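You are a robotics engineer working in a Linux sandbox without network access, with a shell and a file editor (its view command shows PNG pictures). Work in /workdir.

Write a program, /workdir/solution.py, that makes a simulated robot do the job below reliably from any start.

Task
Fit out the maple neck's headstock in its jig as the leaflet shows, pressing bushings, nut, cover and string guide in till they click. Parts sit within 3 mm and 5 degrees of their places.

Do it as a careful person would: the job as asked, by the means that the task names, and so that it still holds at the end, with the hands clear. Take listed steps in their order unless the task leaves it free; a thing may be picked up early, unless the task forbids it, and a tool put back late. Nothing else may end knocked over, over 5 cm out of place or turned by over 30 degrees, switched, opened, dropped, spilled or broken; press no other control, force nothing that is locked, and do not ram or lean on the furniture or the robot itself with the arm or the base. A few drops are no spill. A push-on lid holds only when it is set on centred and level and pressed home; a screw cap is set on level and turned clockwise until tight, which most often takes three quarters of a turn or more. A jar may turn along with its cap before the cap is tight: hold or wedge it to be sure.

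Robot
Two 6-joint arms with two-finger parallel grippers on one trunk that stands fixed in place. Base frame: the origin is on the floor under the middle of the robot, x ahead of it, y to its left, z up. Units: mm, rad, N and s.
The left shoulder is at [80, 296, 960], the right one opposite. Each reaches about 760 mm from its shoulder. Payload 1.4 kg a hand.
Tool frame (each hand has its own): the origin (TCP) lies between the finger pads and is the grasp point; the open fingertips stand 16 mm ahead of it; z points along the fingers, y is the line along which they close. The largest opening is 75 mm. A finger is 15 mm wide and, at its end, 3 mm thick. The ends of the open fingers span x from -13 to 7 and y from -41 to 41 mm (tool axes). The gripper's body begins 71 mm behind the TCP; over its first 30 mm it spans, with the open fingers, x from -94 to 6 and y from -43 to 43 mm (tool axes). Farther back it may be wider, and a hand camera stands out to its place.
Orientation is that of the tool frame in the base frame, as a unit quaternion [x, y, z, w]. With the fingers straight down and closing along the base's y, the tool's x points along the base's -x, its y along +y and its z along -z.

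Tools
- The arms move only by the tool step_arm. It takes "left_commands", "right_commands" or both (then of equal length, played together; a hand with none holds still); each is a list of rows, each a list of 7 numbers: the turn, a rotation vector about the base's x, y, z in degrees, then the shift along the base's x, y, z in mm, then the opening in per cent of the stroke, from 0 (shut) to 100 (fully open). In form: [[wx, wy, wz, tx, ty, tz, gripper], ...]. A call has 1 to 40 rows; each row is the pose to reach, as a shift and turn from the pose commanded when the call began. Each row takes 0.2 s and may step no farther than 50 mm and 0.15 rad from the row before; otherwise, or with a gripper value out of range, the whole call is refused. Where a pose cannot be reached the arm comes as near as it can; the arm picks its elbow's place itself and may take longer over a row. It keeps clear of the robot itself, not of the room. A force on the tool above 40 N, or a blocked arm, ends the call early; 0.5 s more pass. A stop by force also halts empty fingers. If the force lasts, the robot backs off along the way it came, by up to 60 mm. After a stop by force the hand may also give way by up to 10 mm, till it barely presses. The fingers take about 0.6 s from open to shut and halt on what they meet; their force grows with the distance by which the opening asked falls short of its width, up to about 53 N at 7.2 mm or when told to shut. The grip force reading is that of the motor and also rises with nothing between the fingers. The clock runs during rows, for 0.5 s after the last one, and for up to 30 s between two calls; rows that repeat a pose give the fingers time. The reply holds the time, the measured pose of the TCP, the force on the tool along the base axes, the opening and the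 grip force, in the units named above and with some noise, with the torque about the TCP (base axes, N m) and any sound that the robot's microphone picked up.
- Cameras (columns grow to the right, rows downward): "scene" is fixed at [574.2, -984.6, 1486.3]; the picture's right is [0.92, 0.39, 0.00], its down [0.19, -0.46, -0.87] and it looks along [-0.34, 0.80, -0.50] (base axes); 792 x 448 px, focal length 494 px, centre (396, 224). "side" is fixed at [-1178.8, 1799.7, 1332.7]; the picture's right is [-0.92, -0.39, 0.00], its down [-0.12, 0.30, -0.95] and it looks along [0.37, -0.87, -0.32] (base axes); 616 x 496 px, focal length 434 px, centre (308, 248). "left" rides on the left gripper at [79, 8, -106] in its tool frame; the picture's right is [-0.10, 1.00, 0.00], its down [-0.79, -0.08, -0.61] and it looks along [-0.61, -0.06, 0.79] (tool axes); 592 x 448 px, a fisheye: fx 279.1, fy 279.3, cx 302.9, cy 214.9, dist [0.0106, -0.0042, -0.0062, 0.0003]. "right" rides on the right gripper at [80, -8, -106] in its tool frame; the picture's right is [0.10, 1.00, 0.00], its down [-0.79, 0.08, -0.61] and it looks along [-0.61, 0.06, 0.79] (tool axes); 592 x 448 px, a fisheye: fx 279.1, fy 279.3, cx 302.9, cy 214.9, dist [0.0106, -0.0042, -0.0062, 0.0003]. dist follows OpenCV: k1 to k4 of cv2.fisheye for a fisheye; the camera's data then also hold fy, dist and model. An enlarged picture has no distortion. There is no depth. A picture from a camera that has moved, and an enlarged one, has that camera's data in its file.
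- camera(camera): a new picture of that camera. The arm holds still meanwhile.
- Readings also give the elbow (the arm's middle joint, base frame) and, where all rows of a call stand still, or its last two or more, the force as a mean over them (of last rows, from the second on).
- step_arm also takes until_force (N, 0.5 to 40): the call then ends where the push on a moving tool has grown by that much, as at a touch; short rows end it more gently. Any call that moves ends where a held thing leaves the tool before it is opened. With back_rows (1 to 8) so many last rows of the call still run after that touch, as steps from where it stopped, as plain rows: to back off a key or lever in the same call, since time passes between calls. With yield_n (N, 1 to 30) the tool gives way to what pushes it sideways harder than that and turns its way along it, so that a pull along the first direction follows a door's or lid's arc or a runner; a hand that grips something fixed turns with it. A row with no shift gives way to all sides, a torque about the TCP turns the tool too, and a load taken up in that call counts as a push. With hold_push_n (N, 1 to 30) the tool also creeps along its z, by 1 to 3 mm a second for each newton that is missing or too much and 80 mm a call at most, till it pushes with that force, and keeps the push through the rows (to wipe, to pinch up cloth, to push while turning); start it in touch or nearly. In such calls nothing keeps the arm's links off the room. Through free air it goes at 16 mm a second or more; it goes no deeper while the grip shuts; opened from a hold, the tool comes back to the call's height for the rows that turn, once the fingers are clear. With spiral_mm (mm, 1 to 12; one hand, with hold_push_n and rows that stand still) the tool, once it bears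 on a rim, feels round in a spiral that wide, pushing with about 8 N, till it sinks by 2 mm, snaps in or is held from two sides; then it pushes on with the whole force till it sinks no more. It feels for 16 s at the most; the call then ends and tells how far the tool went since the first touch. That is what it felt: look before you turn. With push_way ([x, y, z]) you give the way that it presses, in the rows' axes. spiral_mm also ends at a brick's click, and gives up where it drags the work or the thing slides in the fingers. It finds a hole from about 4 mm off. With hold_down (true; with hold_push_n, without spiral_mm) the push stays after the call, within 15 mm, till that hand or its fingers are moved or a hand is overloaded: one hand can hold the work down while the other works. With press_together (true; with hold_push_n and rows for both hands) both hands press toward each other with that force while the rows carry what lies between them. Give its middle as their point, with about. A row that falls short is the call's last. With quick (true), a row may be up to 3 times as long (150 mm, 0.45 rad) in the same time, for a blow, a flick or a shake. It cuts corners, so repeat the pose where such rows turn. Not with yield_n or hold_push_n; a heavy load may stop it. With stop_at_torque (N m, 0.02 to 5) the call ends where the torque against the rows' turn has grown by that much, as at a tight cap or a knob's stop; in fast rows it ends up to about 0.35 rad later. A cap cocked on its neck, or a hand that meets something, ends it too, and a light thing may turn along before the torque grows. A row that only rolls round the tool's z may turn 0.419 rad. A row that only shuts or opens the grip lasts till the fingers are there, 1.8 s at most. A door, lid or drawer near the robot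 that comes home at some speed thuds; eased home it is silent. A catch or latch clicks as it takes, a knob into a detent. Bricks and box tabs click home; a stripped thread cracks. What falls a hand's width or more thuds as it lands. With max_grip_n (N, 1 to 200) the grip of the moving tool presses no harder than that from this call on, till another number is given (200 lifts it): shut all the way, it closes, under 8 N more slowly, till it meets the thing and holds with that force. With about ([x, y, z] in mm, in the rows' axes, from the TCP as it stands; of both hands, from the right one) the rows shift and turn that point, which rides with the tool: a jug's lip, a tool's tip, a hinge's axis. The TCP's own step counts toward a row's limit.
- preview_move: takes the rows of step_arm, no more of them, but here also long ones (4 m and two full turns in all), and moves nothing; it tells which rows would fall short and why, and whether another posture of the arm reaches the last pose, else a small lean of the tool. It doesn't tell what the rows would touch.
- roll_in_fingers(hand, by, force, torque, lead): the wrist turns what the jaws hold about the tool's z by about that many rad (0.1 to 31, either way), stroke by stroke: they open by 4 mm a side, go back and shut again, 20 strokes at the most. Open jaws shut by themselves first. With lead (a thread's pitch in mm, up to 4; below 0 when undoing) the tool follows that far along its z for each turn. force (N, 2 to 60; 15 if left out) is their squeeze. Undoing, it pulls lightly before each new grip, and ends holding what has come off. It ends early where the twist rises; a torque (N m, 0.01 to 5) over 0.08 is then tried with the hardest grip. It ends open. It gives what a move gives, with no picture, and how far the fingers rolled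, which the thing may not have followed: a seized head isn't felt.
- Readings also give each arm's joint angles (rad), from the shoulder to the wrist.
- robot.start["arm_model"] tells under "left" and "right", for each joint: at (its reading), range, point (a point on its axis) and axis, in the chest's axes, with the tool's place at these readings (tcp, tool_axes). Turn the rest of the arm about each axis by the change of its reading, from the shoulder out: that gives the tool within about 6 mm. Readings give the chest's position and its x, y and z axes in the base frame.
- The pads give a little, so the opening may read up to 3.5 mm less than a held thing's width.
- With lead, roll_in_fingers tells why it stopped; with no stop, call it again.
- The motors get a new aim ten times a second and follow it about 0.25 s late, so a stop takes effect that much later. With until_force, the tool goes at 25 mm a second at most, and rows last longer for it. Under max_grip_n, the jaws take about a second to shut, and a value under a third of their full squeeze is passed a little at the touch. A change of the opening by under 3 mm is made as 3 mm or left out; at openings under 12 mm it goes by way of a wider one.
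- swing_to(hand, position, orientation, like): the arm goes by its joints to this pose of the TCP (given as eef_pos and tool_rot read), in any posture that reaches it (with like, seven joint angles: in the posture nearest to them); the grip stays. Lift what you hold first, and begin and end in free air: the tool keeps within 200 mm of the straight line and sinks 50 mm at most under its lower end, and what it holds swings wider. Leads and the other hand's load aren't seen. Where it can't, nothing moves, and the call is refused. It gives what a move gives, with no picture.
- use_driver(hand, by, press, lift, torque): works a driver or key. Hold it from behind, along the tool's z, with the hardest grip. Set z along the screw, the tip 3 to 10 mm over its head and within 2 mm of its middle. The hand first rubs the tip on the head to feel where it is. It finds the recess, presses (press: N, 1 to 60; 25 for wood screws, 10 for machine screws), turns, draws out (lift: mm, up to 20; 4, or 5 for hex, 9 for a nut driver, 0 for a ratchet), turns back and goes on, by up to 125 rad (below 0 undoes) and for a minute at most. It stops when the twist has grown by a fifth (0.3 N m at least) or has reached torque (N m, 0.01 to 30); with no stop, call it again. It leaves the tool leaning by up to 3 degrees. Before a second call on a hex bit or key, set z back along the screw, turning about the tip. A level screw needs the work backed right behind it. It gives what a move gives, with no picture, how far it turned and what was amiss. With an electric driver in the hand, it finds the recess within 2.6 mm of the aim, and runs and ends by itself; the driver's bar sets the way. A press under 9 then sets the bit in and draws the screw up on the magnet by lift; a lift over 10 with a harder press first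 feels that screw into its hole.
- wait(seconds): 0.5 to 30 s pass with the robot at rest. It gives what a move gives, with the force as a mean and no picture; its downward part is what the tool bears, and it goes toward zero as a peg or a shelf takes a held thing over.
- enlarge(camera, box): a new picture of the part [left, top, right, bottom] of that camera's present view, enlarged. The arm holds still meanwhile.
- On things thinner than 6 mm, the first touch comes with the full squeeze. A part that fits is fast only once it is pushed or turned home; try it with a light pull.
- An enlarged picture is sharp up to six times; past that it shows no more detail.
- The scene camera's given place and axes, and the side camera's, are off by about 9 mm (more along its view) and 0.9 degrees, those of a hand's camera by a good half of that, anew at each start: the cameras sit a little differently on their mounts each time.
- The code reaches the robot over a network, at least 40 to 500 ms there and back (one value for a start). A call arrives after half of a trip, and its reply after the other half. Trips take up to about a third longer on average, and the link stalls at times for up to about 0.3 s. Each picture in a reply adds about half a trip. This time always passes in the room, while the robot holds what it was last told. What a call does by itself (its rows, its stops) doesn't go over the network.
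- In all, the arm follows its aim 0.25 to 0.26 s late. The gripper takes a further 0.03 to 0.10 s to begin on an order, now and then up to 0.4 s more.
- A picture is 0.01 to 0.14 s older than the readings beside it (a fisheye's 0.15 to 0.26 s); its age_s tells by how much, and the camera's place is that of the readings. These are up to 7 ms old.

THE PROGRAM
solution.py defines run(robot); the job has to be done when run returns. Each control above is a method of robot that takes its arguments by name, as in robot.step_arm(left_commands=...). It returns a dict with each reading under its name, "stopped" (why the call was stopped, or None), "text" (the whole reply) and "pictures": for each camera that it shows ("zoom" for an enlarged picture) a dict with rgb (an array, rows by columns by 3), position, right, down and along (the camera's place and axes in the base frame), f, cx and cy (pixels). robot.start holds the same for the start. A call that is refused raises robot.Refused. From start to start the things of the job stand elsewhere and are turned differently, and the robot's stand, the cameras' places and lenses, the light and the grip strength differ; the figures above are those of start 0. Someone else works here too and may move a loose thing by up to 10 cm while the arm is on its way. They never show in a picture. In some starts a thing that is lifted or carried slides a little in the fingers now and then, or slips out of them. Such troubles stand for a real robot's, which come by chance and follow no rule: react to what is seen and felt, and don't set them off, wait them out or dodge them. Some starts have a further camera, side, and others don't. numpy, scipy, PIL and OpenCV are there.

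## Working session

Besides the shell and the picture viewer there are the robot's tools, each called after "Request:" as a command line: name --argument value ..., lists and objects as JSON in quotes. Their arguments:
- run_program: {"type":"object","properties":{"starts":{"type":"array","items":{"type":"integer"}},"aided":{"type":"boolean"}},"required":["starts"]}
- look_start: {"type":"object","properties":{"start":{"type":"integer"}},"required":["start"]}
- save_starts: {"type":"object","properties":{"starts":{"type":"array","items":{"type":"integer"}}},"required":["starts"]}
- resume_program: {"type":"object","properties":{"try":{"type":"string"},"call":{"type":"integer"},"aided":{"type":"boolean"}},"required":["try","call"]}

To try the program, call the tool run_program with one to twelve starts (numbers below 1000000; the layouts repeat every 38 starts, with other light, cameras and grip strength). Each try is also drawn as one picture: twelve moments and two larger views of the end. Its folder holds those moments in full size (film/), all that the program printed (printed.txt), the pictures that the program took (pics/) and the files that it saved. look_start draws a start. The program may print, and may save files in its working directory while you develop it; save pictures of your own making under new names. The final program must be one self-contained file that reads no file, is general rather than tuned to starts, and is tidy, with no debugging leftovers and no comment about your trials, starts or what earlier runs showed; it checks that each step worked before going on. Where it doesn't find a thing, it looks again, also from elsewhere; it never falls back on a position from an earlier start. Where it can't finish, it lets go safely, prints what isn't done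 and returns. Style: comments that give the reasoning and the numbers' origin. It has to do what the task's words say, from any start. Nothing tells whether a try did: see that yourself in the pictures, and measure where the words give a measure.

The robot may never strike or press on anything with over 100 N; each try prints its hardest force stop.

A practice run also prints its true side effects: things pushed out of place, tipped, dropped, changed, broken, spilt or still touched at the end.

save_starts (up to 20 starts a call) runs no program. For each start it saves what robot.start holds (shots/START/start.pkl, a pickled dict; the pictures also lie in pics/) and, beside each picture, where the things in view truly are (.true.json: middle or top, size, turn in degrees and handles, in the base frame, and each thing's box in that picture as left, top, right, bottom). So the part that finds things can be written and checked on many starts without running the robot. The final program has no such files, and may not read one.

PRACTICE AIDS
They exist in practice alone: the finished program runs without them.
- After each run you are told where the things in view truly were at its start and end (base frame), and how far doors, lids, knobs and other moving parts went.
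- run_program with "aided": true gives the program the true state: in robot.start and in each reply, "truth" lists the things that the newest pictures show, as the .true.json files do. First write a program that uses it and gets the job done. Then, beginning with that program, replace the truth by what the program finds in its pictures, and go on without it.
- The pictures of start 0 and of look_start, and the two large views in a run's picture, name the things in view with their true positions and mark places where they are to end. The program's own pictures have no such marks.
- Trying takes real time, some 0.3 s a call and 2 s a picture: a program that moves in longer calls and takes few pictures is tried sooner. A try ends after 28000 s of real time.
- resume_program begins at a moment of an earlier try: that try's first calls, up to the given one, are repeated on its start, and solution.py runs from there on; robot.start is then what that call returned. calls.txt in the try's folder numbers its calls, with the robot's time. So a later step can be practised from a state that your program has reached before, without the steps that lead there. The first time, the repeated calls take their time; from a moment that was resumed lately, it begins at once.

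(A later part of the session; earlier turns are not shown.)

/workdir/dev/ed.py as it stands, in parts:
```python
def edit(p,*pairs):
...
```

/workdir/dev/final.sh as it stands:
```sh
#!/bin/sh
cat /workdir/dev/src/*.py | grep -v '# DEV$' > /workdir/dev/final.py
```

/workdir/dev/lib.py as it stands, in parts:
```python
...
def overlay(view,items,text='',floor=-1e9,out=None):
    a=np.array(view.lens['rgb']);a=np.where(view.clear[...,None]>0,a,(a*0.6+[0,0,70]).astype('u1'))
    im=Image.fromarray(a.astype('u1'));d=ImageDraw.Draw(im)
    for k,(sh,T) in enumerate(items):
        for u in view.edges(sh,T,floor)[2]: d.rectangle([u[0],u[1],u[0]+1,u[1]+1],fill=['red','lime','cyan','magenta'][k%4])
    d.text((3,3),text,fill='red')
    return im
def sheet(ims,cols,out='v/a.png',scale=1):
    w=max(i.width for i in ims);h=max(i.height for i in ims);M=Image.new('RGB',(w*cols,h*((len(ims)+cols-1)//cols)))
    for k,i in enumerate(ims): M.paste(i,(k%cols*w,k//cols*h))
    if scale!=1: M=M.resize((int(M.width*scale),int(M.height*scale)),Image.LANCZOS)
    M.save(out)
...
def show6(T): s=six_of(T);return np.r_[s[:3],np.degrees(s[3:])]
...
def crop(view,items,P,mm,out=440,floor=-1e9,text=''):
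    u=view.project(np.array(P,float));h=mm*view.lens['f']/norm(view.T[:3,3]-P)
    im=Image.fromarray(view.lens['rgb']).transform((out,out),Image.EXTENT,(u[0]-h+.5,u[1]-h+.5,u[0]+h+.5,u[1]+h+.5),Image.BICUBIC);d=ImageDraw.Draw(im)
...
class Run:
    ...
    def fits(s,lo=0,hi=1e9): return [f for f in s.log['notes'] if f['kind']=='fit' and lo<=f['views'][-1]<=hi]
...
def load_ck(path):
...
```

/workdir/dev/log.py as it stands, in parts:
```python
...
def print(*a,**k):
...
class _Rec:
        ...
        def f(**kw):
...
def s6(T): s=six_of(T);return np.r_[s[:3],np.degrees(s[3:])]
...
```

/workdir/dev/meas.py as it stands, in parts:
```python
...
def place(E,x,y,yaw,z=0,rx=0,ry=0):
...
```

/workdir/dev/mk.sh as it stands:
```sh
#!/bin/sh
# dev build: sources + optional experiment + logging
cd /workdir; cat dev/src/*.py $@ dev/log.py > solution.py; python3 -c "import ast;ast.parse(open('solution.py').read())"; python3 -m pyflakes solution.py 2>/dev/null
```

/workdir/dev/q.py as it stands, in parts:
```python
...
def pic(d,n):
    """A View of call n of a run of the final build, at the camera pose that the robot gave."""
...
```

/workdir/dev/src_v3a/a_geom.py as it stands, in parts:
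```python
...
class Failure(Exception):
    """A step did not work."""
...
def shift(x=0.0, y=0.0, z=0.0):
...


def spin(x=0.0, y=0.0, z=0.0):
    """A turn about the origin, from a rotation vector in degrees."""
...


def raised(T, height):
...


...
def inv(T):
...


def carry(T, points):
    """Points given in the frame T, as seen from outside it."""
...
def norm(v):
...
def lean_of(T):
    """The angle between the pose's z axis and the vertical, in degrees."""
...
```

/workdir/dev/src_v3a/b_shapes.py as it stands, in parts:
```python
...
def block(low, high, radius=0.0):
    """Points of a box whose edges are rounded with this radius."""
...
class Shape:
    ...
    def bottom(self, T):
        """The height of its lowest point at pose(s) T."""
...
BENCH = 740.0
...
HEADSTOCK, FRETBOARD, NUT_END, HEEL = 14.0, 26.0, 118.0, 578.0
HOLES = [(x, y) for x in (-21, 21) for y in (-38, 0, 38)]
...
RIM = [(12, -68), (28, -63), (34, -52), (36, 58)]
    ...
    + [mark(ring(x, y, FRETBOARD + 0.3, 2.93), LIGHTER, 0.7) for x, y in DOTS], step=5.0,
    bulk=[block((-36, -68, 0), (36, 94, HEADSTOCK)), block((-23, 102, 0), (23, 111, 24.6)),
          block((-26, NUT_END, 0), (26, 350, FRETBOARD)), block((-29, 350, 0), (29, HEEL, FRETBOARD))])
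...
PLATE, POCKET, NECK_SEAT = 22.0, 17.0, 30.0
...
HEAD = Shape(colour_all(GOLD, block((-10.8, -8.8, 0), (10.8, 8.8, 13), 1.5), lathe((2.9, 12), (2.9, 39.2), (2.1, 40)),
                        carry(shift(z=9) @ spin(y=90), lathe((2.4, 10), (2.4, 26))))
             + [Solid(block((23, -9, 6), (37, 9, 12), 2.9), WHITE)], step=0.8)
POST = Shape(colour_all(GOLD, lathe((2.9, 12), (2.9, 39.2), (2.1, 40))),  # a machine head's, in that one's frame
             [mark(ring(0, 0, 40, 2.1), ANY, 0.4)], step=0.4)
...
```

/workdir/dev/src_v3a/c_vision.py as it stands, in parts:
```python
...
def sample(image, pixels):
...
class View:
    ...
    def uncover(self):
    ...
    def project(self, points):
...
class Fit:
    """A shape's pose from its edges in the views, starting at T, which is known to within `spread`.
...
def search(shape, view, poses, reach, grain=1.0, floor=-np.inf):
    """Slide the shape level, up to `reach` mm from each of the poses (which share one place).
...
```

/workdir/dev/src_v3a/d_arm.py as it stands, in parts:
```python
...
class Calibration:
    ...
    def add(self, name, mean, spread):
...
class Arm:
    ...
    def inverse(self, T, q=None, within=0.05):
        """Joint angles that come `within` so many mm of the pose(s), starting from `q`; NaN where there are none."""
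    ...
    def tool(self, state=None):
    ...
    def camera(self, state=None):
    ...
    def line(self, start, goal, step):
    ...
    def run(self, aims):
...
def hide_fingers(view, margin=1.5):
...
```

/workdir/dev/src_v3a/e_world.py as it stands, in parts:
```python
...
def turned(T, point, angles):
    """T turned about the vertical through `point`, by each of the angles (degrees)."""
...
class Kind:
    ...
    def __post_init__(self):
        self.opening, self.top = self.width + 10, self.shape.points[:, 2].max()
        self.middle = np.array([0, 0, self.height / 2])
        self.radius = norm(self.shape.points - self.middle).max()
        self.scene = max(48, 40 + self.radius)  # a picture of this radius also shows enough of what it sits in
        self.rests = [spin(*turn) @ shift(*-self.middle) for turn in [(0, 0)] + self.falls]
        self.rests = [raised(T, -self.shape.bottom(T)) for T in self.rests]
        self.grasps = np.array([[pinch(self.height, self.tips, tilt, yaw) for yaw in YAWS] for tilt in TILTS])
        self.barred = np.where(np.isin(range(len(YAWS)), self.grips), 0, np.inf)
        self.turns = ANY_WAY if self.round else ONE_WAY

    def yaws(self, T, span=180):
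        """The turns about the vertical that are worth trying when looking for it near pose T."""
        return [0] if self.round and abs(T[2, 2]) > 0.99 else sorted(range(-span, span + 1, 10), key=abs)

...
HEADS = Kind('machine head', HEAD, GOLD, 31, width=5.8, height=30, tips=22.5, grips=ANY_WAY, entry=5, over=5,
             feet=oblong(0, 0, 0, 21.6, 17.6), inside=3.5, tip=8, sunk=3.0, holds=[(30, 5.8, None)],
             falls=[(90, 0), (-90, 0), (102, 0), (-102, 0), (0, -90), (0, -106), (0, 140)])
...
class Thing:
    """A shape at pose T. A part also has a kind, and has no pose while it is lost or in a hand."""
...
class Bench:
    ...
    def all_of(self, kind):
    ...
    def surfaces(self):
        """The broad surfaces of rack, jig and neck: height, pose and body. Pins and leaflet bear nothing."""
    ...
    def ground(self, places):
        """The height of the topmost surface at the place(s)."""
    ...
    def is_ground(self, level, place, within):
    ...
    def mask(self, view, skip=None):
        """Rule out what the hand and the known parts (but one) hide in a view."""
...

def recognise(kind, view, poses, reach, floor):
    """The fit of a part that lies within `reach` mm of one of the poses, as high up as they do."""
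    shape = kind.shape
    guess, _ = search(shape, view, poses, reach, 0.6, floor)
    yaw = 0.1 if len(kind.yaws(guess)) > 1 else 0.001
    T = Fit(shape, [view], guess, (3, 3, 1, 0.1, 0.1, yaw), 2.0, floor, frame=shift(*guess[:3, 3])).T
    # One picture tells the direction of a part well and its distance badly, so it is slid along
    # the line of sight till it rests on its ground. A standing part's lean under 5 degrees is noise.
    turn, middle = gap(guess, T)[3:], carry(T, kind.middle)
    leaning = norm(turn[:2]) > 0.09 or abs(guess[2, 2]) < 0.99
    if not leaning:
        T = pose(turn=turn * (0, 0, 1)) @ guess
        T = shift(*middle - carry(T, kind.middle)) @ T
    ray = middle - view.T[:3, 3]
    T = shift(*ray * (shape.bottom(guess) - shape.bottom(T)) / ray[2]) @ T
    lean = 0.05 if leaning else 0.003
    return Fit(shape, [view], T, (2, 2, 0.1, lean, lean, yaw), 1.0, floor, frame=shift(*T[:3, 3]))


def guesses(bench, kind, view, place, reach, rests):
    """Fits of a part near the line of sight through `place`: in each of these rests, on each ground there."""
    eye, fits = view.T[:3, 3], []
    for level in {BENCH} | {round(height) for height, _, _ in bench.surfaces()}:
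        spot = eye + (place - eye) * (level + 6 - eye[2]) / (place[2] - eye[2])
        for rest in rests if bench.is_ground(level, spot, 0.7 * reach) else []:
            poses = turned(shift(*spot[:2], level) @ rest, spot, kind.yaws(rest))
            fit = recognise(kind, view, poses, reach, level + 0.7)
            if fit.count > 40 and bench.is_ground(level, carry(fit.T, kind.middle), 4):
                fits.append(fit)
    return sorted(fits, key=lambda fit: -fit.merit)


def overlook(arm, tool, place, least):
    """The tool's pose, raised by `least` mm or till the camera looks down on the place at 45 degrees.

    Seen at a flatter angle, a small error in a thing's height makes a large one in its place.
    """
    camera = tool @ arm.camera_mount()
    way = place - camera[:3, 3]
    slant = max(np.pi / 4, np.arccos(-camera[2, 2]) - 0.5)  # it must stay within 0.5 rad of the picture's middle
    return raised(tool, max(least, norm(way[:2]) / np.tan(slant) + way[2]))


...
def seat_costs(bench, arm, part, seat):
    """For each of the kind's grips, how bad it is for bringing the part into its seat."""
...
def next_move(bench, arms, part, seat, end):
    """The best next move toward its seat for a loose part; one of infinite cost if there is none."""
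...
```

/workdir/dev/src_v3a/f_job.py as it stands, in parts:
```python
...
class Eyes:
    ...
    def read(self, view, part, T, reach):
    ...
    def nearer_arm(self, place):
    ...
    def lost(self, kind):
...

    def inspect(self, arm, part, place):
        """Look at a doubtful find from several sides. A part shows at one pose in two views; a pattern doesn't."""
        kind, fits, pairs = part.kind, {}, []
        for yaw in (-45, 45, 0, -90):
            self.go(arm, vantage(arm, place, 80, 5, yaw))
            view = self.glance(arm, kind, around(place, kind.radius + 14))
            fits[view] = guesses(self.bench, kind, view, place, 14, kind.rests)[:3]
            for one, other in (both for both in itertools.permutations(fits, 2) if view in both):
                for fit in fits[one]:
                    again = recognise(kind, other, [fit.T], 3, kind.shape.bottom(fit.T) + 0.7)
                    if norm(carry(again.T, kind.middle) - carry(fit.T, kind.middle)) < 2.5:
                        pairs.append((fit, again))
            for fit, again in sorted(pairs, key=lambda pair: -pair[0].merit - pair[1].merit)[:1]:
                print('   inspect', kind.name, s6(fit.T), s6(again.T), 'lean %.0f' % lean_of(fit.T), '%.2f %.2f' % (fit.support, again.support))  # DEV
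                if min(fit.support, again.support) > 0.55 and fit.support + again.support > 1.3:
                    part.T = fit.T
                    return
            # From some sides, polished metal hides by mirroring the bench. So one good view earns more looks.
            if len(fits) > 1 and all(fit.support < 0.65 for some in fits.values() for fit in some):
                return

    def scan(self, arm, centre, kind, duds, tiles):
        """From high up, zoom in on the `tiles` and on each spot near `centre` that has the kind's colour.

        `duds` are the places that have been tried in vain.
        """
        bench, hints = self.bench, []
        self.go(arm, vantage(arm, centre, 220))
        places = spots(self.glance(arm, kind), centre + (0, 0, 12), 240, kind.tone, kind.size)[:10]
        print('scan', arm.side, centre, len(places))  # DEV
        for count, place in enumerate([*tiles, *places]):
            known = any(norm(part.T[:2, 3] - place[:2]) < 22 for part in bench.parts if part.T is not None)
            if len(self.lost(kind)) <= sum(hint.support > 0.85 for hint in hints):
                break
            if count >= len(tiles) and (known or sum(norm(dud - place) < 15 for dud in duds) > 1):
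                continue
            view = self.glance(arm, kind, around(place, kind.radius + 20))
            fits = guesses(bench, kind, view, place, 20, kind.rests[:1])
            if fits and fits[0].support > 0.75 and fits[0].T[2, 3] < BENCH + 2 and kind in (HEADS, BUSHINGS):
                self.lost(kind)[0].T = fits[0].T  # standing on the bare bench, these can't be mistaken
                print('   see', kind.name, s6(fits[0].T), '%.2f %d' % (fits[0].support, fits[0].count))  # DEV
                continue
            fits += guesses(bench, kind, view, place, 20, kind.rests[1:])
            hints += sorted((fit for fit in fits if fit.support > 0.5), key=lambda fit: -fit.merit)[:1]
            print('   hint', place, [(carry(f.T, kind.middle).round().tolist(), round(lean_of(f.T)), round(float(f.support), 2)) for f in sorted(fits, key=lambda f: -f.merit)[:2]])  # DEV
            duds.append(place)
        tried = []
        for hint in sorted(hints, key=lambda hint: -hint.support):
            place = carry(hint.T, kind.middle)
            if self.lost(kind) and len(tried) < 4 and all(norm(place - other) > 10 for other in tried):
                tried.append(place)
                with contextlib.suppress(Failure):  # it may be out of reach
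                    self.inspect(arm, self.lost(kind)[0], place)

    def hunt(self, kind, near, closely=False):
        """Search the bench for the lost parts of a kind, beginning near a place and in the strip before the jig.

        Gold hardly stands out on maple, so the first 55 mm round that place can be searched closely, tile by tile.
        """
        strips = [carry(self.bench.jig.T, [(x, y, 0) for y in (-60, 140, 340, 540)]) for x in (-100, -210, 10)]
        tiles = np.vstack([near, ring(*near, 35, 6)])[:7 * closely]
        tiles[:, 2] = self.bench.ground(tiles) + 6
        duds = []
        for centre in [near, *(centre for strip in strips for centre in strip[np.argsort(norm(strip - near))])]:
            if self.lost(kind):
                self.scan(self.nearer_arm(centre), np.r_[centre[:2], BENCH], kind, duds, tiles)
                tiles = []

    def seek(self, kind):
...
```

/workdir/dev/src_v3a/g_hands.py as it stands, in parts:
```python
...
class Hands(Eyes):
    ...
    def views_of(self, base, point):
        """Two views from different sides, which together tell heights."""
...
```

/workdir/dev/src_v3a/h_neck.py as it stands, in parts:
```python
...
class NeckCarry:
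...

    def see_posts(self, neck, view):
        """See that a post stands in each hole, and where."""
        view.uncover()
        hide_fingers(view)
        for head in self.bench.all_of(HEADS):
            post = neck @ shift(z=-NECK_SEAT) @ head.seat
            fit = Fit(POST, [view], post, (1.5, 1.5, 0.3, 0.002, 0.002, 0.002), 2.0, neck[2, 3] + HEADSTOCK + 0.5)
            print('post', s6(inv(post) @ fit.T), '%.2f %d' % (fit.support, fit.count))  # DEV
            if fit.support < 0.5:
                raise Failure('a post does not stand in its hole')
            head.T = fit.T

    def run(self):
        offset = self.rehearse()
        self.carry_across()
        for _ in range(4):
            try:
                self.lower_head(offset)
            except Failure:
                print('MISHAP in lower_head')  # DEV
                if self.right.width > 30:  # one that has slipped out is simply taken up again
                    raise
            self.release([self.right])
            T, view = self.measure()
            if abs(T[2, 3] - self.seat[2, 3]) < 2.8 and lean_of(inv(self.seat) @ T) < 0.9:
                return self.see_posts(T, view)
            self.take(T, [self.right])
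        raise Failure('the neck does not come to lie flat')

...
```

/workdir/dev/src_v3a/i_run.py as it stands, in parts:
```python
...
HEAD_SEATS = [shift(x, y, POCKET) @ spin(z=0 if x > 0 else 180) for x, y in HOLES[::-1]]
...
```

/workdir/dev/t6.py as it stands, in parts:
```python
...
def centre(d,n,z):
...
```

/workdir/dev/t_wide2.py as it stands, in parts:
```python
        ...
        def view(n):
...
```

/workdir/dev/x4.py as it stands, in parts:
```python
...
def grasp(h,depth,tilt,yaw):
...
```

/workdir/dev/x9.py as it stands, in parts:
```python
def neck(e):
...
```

```bash
cd /workdir && grep -h "^post " runs/05[5-9]_*/dev.txt runs/06*/dev.txt | awk '{print $(NF-1)}' | sort -n | awk '{a[NR]=$1} END{print NR; for(i=1;i<=20;i++) printf "%s ",a[i]; print ""; print a[int(NR*0.1)],a[int(NR/2)]}'
cat > dev/t2.py <<'E'
exec(open('/workdir/dev/q.py').read())
r=Run('/workdir/runs/066_start70')
fs=[f for f in r.fits() if f['shape']=='POST'][:1]
n=fs[0]['views'][0];print(n)
v=r.view(n,1.5)
sheet([overlay(v,[(POST,fs[0]['T'])],floor=785),crop(v,[(POST,fs[0]['T'])],carry(fs[0]['T'],(0,0,33)),14,floor=785)],2)
E
python3 dev/t2.py
```

```text
313
0.48 0.50 0.51 0.53 0.55 0.56 0.56 0.56 0.56 0.57 0.58 0.58 0.58 0.59 0.59 0.60 0.60 0.60 0.61 0.61 
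0.65 0.76
251
```

View /workdir/v/a.png

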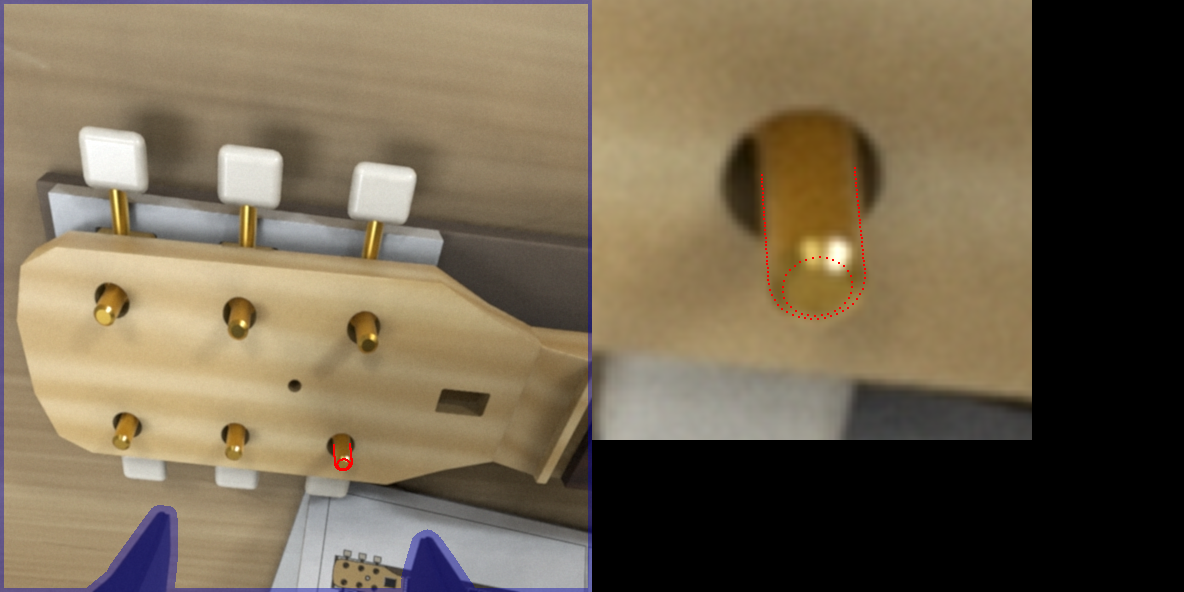

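```bash
cd /workdir && cat > dev/t2.py <<'E'
exec(open('/workdir/dev/q.py').read())
S=[]
for d in sorted(glob.glob('/workdir/runs/066_*')+glob.glob('/workdir/runs/062_*')):
    r=Run(d)
    seen=set()
    for f in r.fits(0,40):
        n=f['views'][0]
        if f['shape']=='NECK' and f['support']>0.9 and f['count']>250 and n not in seen and r.info[n]['side']=='right':
            seen.add(n);v=r.view(n,1.5);neck=f['T']
            for x,y in HOLES:
                post=neck@shift(x,y,POCKET-NECK_SEAT)
                g=Fit(POST,[v],post,(1.5,1.5,0.3,0.002,0.002,0.002),2.0,neck[2,3]+HEADSTOCK+0.5)
                S.append(g.support)
S=np.sort(S);print(len(S),np.percentile(S,[10,50,90,99]),S[-10:])
E
python3 dev/t2.py
```

```text
480 [0.02 0.11 0.27 0.62] [0.49 0.53 0.55 0.56 0.61 0.65 0.66 0.67 0.67 0.84]
```

```bash
cd /workdir && cat > dev/t3.py <<'E'
exec(open('/workdir/dev/ed.py').read())
edit('h_neck.py',(("    def see_posts(self, neck, view):","    def run(self):"),'''    def see_post(self, head, view):
        """Whether the view shows a machine head's post in its hole. The head gets the pose that it shows."""
        neck = self.bench.neck.T
        post = neck @ shift(z=-NECK_SEAT) @ head.seat
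        view.uncover()
        fit = Fit(POST, [hide_fingers(view)], post, (1.5, 1.5, 0.3, 0.002, 0.002, 0.002), 2.0,
                  neck[2, 3] + HEADSTOCK + 0.5)
        print('post', s6(inv(post) @ fit.T), '%.2f %d' % (fit.support, fit.count))  # DEV
        head.T = fit.T if fit.support > 0.5 else post
        return fit.support > 0.4  # an empty hole explains about a tenth of a post's edges

    def check_posts(self, view):
        """See that a post stands in each hole. From one side, its gold may hide against the maple."""
        unseen = [head for head in self.bench.all_of(HEADS) if not self.see_post(head, view)]
        for other in self.eyes.views_of(self.bench.neck, (0, 0, HEADSTOCK)) if unseen else []:
            unseen = [head for head in unseen if not self.see_post(head, other)]
        if unseen:
            raise Failure('a post does not stand in its hole')

'''),("return self.see_posts(T, view)","return self.check_posts(view)"))
E
python3 dev/t3.py; grep -n "def hide_fingers" -A14 dev/src/d_arm.py; grep -n "def check_posts" -B3 -A12 dev/src/h_neck.py; cat dev/ed.py; grep -n "enlarge\|camera" runs/063_start34/calls.txt | sed -n 28,75p | awk '{printf "%s ",$1}'
```

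```text
407:def hide_fingers(view, margin=1.5):
408-    view.cover(fingers(round(view.width, 1)), view.tool, margin)
409-    view.cover(PALM, view.tool)
410-    return view
236-        head.T = fit.T if fit.support > 0.5 else post
237-        return fit.support > 0.4  # an empty hole explains about a tenth of a post's edges
238-
239:    def check_posts(self, view):
240-        """See that a post stands in each hole. From one side, its gold may hide against the maple."""
241-        unseen = [head for head in self.bench.all_of(HEADS) if not self.see_post(head, view)]
242-        for other in self.eyes.views_of(self.bench.neck, (0, 0, HEADSTOCK)) if unseen else []:
243-            unseen = [head for head in unseen if not self.see_post(head, other)]
244-        if unseen:
245-            raise Failure('a post does not stand in its hole')
246-
247-    def run(self):
248-        offset = self.rehearse()
249-        self.carry_across()
250-        for _ in range(4):
251-            try:
def edit(p,*pairs):
    p='/workdir/dev/src/'+p if '/' not in p else p
    s=open(p).read()
    for a,b in pairs:
        if isinstance(a,tuple):
            i=s.index(a[0]);j=s.index(a[1],i) if a[1] else len(s);s=s[:i]+b+s[j:]
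        else:
            assert s.count(a)==1,(p,a,s.count(a))
            s=s.replace(a,b)
    open(p,'w').write(s)
59:59 60:60 61:61 63:63 64:64 65:65 67:67 68:68 69:69 72:72 73:73 74:74 75:75 76:76 77:77 78:78 80:80 93:93 95:95 96:96 97:97 98:98 99:99 100:100 101:101 102:102 103:103 104:104 105:105 106:106 107:107 108:108 109:109 110:110 111:111 112:112 114:114 116:116 118:118 125:125 134:134 136:136 143:143 152:152 154:154 160:160 169:169 171:171 
```

```bash
cd /workdir && cat > dev/t.py <<'E'
exec(open('/workdir/dev/q.py').read())
job=load_ck('/workdir/runs/064_start34/ck_1.pkl');arm=job.right;bench=job.bench;d='/workdir/runs/063_start34'
def cview(n):
    v=pic(d,n);q=arm.inverse(v.T@inv(arm.mount));st=(q,np.r_[1,0,0,0,0,0.]);v.T=arm.camera(st);v.tool=arm.tool(st);v.width=16;return v
for p in bench.all_of(HEADS): p.T=None
part=bench.all_of(HEADS)[0];place=np.array([338,-251,752.]);ims=[]
def ups(n):
    k=np.arange(n)+0.5
    return np.degrees(np.arccos(1-2*k/n)),k*137.5078
def tumbles(kind,n):
    Ts=[spin(y=t)@spin(z=r)@shift(*-kind.middle) for t,r in zip(*ups(n))]
    return [raised(T,-kind.shape.bottom(T)) for T in Ts]
def tumble_search(kind,v,place,level,n,grain,reach=14,K=8,step=10):
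    eye=v.T[:3,3];out=[]
    for rest in tumbles(kind,n):
        h=carry(rest,kind.middle)[2]
        spot=eye+(place-eye)*(level+6-eye[2])/(place[2]-eye[2])
        poses=turned(shift(*spot[:2],level)@rest,spot,range(0,360,step))
        out.append(search(kind.shape,v,poses,reach,grain,level+0.7))
    out.sort(key=lambda o:-o[1]);fits=[]
    for T,s in out[:K]:
        for reach_ in (4,2.5):
            T=Fit(kind.shape,[v],T,(4,4,4,.2,.2,.2),reach_,level+0.7,frame=shift(*carry(T,kind.middle))).T
        m=carry(T,kind.middle);ray=m-eye;T=shift(*ray*(level-kind.shape.bottom(T))/ray[2])@T
        f=recognise(kind,v,[T],3,level+0.7);f.s=s;fits.append(f)
    return fits
if __name__=='__main__':
  for n_,grain in ((100,1.5),(100,1.0),(250,1.0)):
    for n in (114,116,95,96):
        v=cview(n);bench.mask(v);t=time.time()
        fs=tumble_search(HEADS,v,place,BENCH,n_,grain)
        f=max(fs,key=lambda f:f.merit)
        print(n_,grain,n,'%.0fs'%(time.time()-t),show6(f.T),'lean %.0f'%lean_of(f.T),' '.join('%.2f/%.2f'%(f.s,f.support) for f in fs))
        ims.append(overlay(v,[(HEAD,f.T)]))
  sheet(ims,4,scale=.55)
E
python3 dev/t.py
```

```text
100 1.5 114 16s [ 350.98 -271.21  755.24  -28.77 -130.98  -94.1 ] lean 108 0.69/0.82 0.67/0.30 0.65/0.39 0.64/0.29 0.64/0.82 0.62/0.40 0.62/0.31 0.61/0.33
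100 1.5 116 16s [ 350.77 -268.96  755.14  -28.56 -130.42  -94.72] lean 108 0.79/0.91 0.73/0.43 0.72/0.91 0.67/0.43 0.66/0.44 0.66/0.43 0.64/0.25 0.63/0.91
100 1.5 95 15s [ 351.01 -269.25  755.    -29.3  -128.21  -95.98] lean 106 0.68/0.49 0.64/0.49 0.61/0.39 0.61/0.24 0.61/0.27 0.59/0.23 0.59/0.21 0.58/0.39
100 1.5 96 14s [ 351.36 -269.06  755.16  -28.88 -130.28  -94.62] lean 108 0.82/0.38 0.81/0.57 0.81/0.94 0.80/0.53 0.80/0.57 0.80/0.56 0.79/0.56 0.78/0.39
100 1.0 114 19s [ 350.98 -271.21  755.24  -28.77 -130.98  -94.1 ] lean 108 0.67/0.82 0.66/0.30 0.64/0.30 0.61/0.33 0.59/0.33 0.58/0.82 0.58/0.59 0.57/0.82
100 1.0 116 19s [ 350.77 -268.96  755.14  -28.56 -130.42  -94.72] lean 108 0.79/0.91 0.67/0.91 0.67/0.43 0.65/0.38 0.59/0.44 0.58/0.91 0.57/0.25 0.57/0.34
100 1.0 95 19s [ 351.02 -269.25  755.    -29.31 -128.22  -95.98] lean 106 0.65/0.48 0.59/0.49 0.58/0.39 0.58/0.26 0.57/0.26 0.55/0.19 0.55/0.39 0.54/0.14
100 1.0 96 17s [ 351.36 -269.06  755.16  -28.88 -130.28  -94.62] lean 108 0.82/0.94 0.81/0.50 0.79/0.57 0.79/0.39 0.79/0.56 0.78/0.57 0.77/0.53 0.77/0.95
250 1.0 114 47s [ 350.98 -271.21  755.24  -28.77 -130.98  -94.1 ] lean 108 0.72/0.31 0.69/0.82 0.68/0.82 0.68/0.40 0.67/0.82 0.67/0.31 0.65/0.33 0.63/0.33
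250 1.0 116 46s [ 350.77 -268.96  755.14  -28.56 -130.42  -94.72] lean 108 0.81/0.91 0.75/0.45 0.75/0.91 0.71/0.43 0.65/0.42 0.64/0.44 0.64/0.91 0.63/0.91
250 1.0 95 45s [ 351.02 -269.26  755.    -29.31 -128.23  -95.98] lean 106 0.65/0.50 0.65/0.47 0.64/0.26 0.60/0.25 0.59/0.31 0.59/0.25 0.59/0.38 0.59/0.24
250 1.0 96 43s [ 351.36 -269.06  755.16  -28.88 -130.28  -94.62] lean 108 0.82/0.39 0.81/0.53 0.81/0.57 0.80/0.53 0.80/0.39 0.80/0.94 0.80/0.56 0.79/0.53
```

View /workdir/v/a.png

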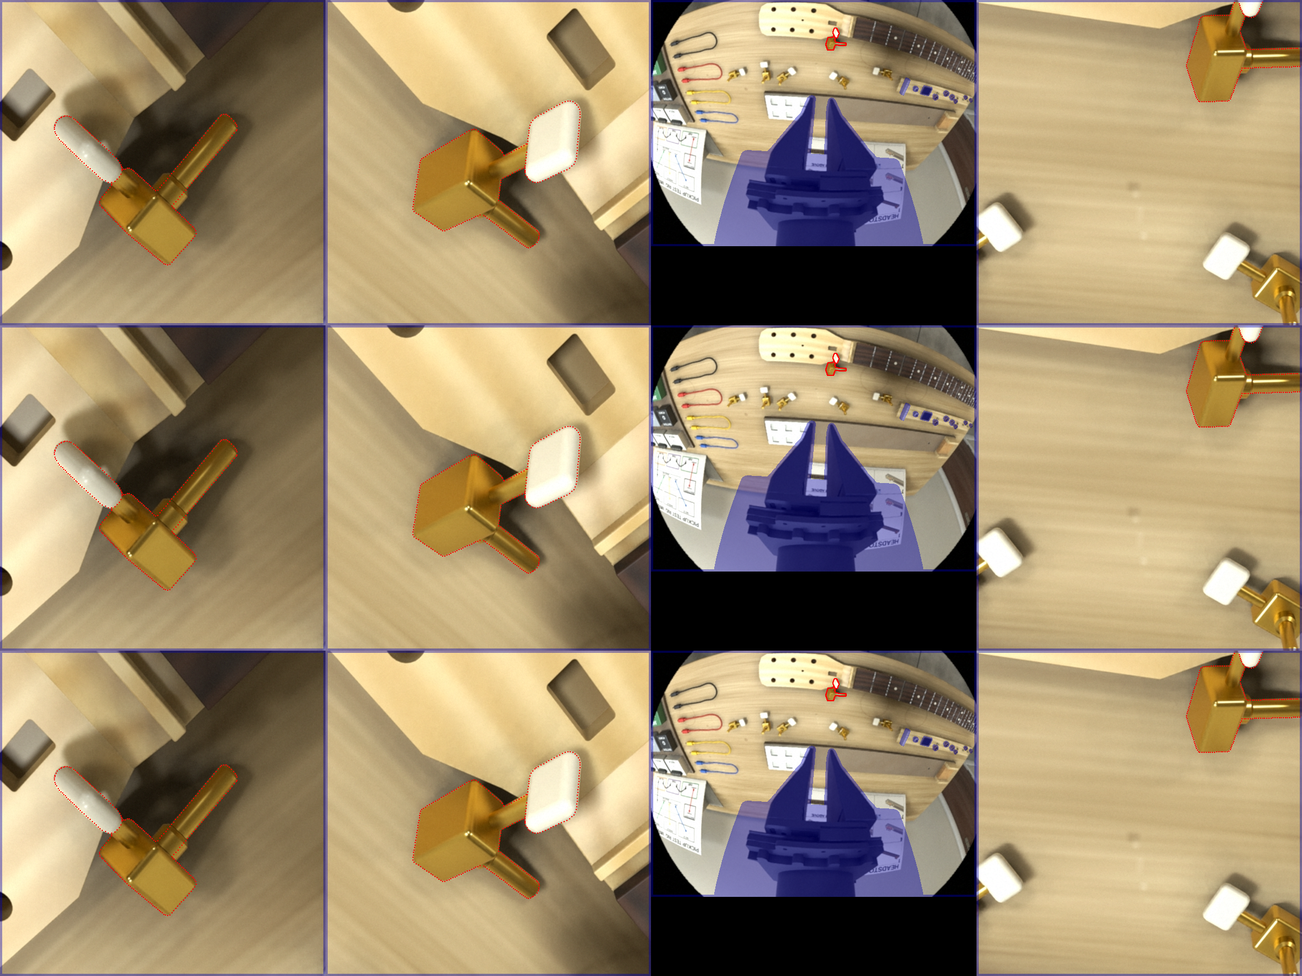

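```bash
cd /workdir && cat > dev/t2.py <<'E'
exec(open('/workdir/dev/q.py').read())
r=Run('/workdir/runs/066_start70')
f=[f for f in r.fits(251,251) if f['shape']=='NECK'][-1];v=r.view(251,1.5);T=f['T']
ims=[]
for z in (14,):
    x,y=np.meshgrid(np.arange(-45,45,.2),np.arange(40,135,.2),indexing='ij')
    P=carry(T,np.dstack([x,y,np.full(x.shape,z)]))
    im=Image.fromarray(sample(v.lens['rgb'],v.project(P)));d=ImageDraw.Draw(im)
    for yy in range(40,135,10): d.line([((yy-40)*5,0),((yy-40)*5,450)],fill='red');d.text(((yy-40)*5+2,2),str(yy),fill='red')
    for xx in range(-40,45,10): d.line([(0,(xx+45)*5),(475,(xx+45)*5)],fill='blue');d.text((2,(xx+45)*5),str(xx),fill='blue')
    ims.append(im)
sheet(ims,1,scale=1.5)
E
python3 dev/t2.py
```

```text
(no output)
```

View /workdir/v/a.png

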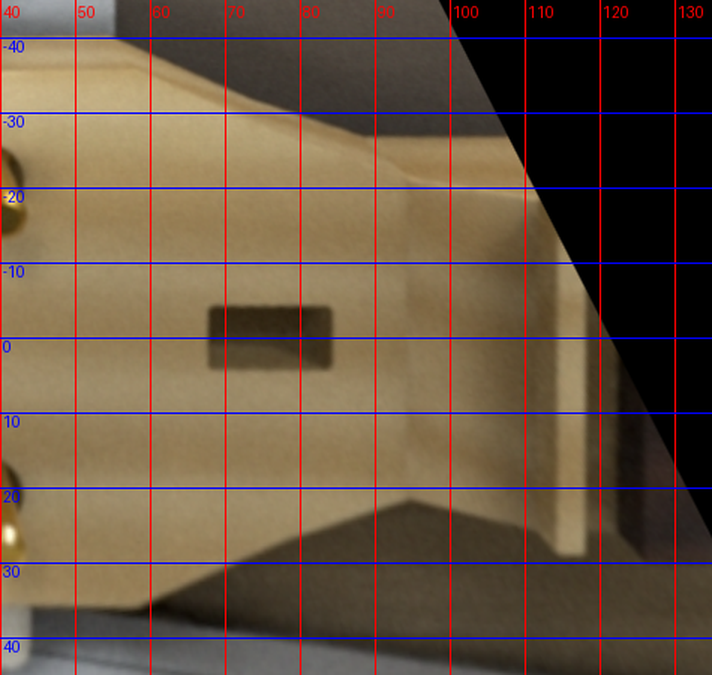

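```bash
cd /workdir && cat > dev/t3.py <<'E'
exec(open('/workdir/dev/ed.py').read())
edit('b_shapes.py',(("    bulk=[block((-36, -68, 0)","\n\n# Jig:"),'''    bulk=[[(side * x, y, z) for x, y in RIM + [(21.5, 94)] for side in (-1, 1) for z in (0, HEADSTOCK)]]
    + [block((-half, start, 0), (half, end, top)) for half, start, end, top in (
        (21.5, 94, 102, HEADSTOCK), (22, 102, 111, 24.6),
        (23, NUT_END, 200, FRETBOARD), (25.5, 200, 350, FRETBOARD), (29, 350, HEEL, FRETBOARD))])'''))
edit('e_world.py',
('''        self.rests = [spin(*turn) @ shift(*-self.middle) for turn in [(0, 0)] + self.falls]
        self.rests = [raised(T, -self.shape.bottom(T)) for T in self.rests]
''','''        self.rests = [self.grounded(spin(*turn)) for turn in [(0, 0)] + self.falls]
        # Propped on something, it may lie any way up. A golden-angle spiral covers those ways, some 20 degrees apart.
        tilts = range(15, 180, 15) if self.round else np.degrees(np.arccos(np.linspace(0.99, -0.99, 100)))
        self.tumbles = [self.grounded(spin(y=tilt) @ spin(z=137.5 * k)) for k, tilt in enumerate(tilts)]
'''),
('''    def yaws(self, T, span=180):''','''    def grounded(self, turn):
        """The part's pose when it is turned so and lies on the ground, its middle over the origin."""
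        T = turn @ shift(*-self.middle)
        return raised(T, -self.shape.bottom(T))

    def yaws(self, T, span=180):'''),
(('''def guesses(bench''','''def overlook('''),'''def propped(kind, view, rests, reach, level):
    """The likeliest few poses of a part that may lie any way up. Each rest is a list of poses to try."""
    shape, floor, poses = kind.shape, level + 0.7, []
    for T, _ in sorted((search(shape, view, rest, reach, 1.2, floor) for rest in rests), key=lambda hit: -hit[1])[:8]:
        for slack in (4, 2.5):
            T = Fit(shape, [view], T, (4, 4, 4, 0.2, 0.2, 0.2), slack, floor, frame=shift(*carry(T, kind.middle))).T
        poses.append(slid_to(level, kind, view, T))
    return poses


def guesses(bench, kind, view, place, reach, rests):
    """Fits of a part near the line of sight through `place`: in each of these rests, on each ground there."""
    eye, fits = view.T[:3, 3], []
    for level in {BENCH} | {round(height) for height, _, _ in bench.surfaces()}:
        spot = eye + (place - eye) * (level + 6 - eye[2]) / (place[2] - eye[2])
        if bench.is_ground(level, spot, 0.7 * reach):
            tries = [turned(shift(*spot[:2], level) @ rest, spot, kind.yaws(rest)) for rest in rests]
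            if rests is kind.tumbles:
                found = [recognise(kind, view, [T], 3, level + 0.7) for T in propped(kind, view, tries, reach, level)]
            else:
                found = [recognise(kind, view, poses, reach, level + 0.7) for poses in tries]
            # A propped part may touch its ground with one end only.
            within = 0.5 * kind.radius if rests is kind.tumbles else 4
            fits += [fit for fit in found if fit.count > 40 and bench.is_ground(level, carry(fit.T, kind.middle), within)]
    return sorted(fits, key=lambda fit: -fit.merit)


'''),
('''    ray = middle - view.T[:3, 3]
    T = shift(*ray * (shape.bottom(guess) - shape.bottom(T)) / ray[2]) @ T
''','''    T = slid_to(shape.bottom(guess), kind, view, T)
'''),
('''    # One picture tells the direction of a part well and its distance badly, so it is slid along
    # the line of sight till it rests on its ground. A standing part's lean under 5 degrees is noise.
''',''),
('''    leaning = norm(turn[:2]) > 0.09 or abs(guess[2, 2]) < 0.99
''','''    leaning = norm(turn[:2]) > 0.09 or abs(guess[2, 2]) < 0.99  # a standing part's lean under 5 degrees is noise
'''),
('''def recognise(kind''','''def slid_to(level, kind, view, T):
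    """A part's pose, slid along the line of sight till it rests at this level: one picture tells distance badly."""
    ray = carry(T, kind.middle) - view.T[:3, 3]
    return shift(*ray * (level - kind.shape.bottom(T)) / ray[2]) @ T


def recognise(kind'''))
edit('f_job.py',
("def inspect(self, arm, part, place):","def inspect(self, arm, part, place, rests):"),
("place, 14, kind.rests)[:3]","place, 14, rests)[:3]"),
("def scan(self, arm, centre, kind, duds, tiles):","def scan(self, centre, kind, rests, duds, tiles):"),
("        bench, hints = self.bench, []\n","        bench, arm, hints = self.bench, self.nearer_arm(centre), []\n"),
("fits += guesses(bench, kind, view, place, 20, kind.rests[1:])","fits = guesses(bench, kind, view, place, 20, rests)"),
("self.inspect(arm, self.lost(kind)[0], place)","self.inspect(arm, self.lost(kind)[0], place, rests)"),
('''                self.scan(self.nearer_arm(centre), np.r_[centre[:2], BENCH], kind, duds, tiles)
                tiles = []
''','''                self.scan(np.r_[centre[:2], BENCH], kind, kind.rests, duds, tiles if centre is near else [])
        if self.lost(kind):
            self.scan(np.r_[near[:2], BENCH], kind, kind.tumbles, [], tiles)
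'''),
('''tile by tile.
''','''tile by tile.
        The slow search for a part that lies propped on something comes last.
'''))
E
python3 dev/t3.py; cat > dev/t4.py <<'E'
__name__='x'
exec(open('/workdir/dev/t.py').read())
job.right.partner=job.left
for n in (114,116):
    v=cview(n);bench.mask(v);t=time.time()
    fs=guesses(bench,HEADS,v,place,14,HEADS.tumbles)
    print(time.time()-t,[(round(float(f.support),2),f.count) for f in fs],show6(fs[0].T))
part.T=fs[0].T
seat=bench.jig.T@HEAD_SEATS[0]
costs=seat_costs(bench,job.right,Thing(HEAD,kind=HEADS),seat)
m=next_move(bench,job.arms,part,seat,costs)
print(m.cost,m.spare,show6(m.goal) if m.arm else None, lean_of(m.goal), lean_of(part.T@m.grasp@spin(y=180)))
E
python3 dev/t4.py
```

```text
48.63038873672485 [(0.83, 268), (0.82, 268), (0.59, 267), (0.51, 258), (0.43, 154), (0.44, 202), (0.43, 209), (0.42, 215), (0.43, 273), (0.4, 241), (0.31, 234), (0.34, 276), (0.3, 244), (0.31, 265), (0.3, 263), (0.27, 227), (0.26, 227), (0.27, 253), (0.25, 262), (0.16, 215), (0.13, 269)] [ 350.97 -271.2   755.24  -28.8  -130.96  -94.11]
33.60471200942993 [(0.91, 265), (0.91, 265), (0.91, 265), (0.45, 259), (0.44, 258), (0.44, 259), (0.44, 261), (0.4, 187), (0.41, 261), (0.4, 248), (0.4, 253), (0.34, 261), (0.27, 233), (0.25, 212), (0.28, 250), (0.19, 249)] [ 350.77 -268.96  755.14  -28.56 -130.42  -94.72]
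12.07912303179874 10 [ 400.09 -160.08  746.99   38.79   38.44  130.78] 42.69385129452465 15.000000000000142
```

```bash
cd /workdir && sh dev/final.sh && python3 dev/undef.py; awk 'length>120' dev/final.py; python3 dev/unused.py; sh dev/mk.sh dev/xdrop.py
```

```text
ok
            fits += [fit for fit in found if fit.count > 40 and bench.is_ground(level, carry(fit.T, kind.middle), within)]
```

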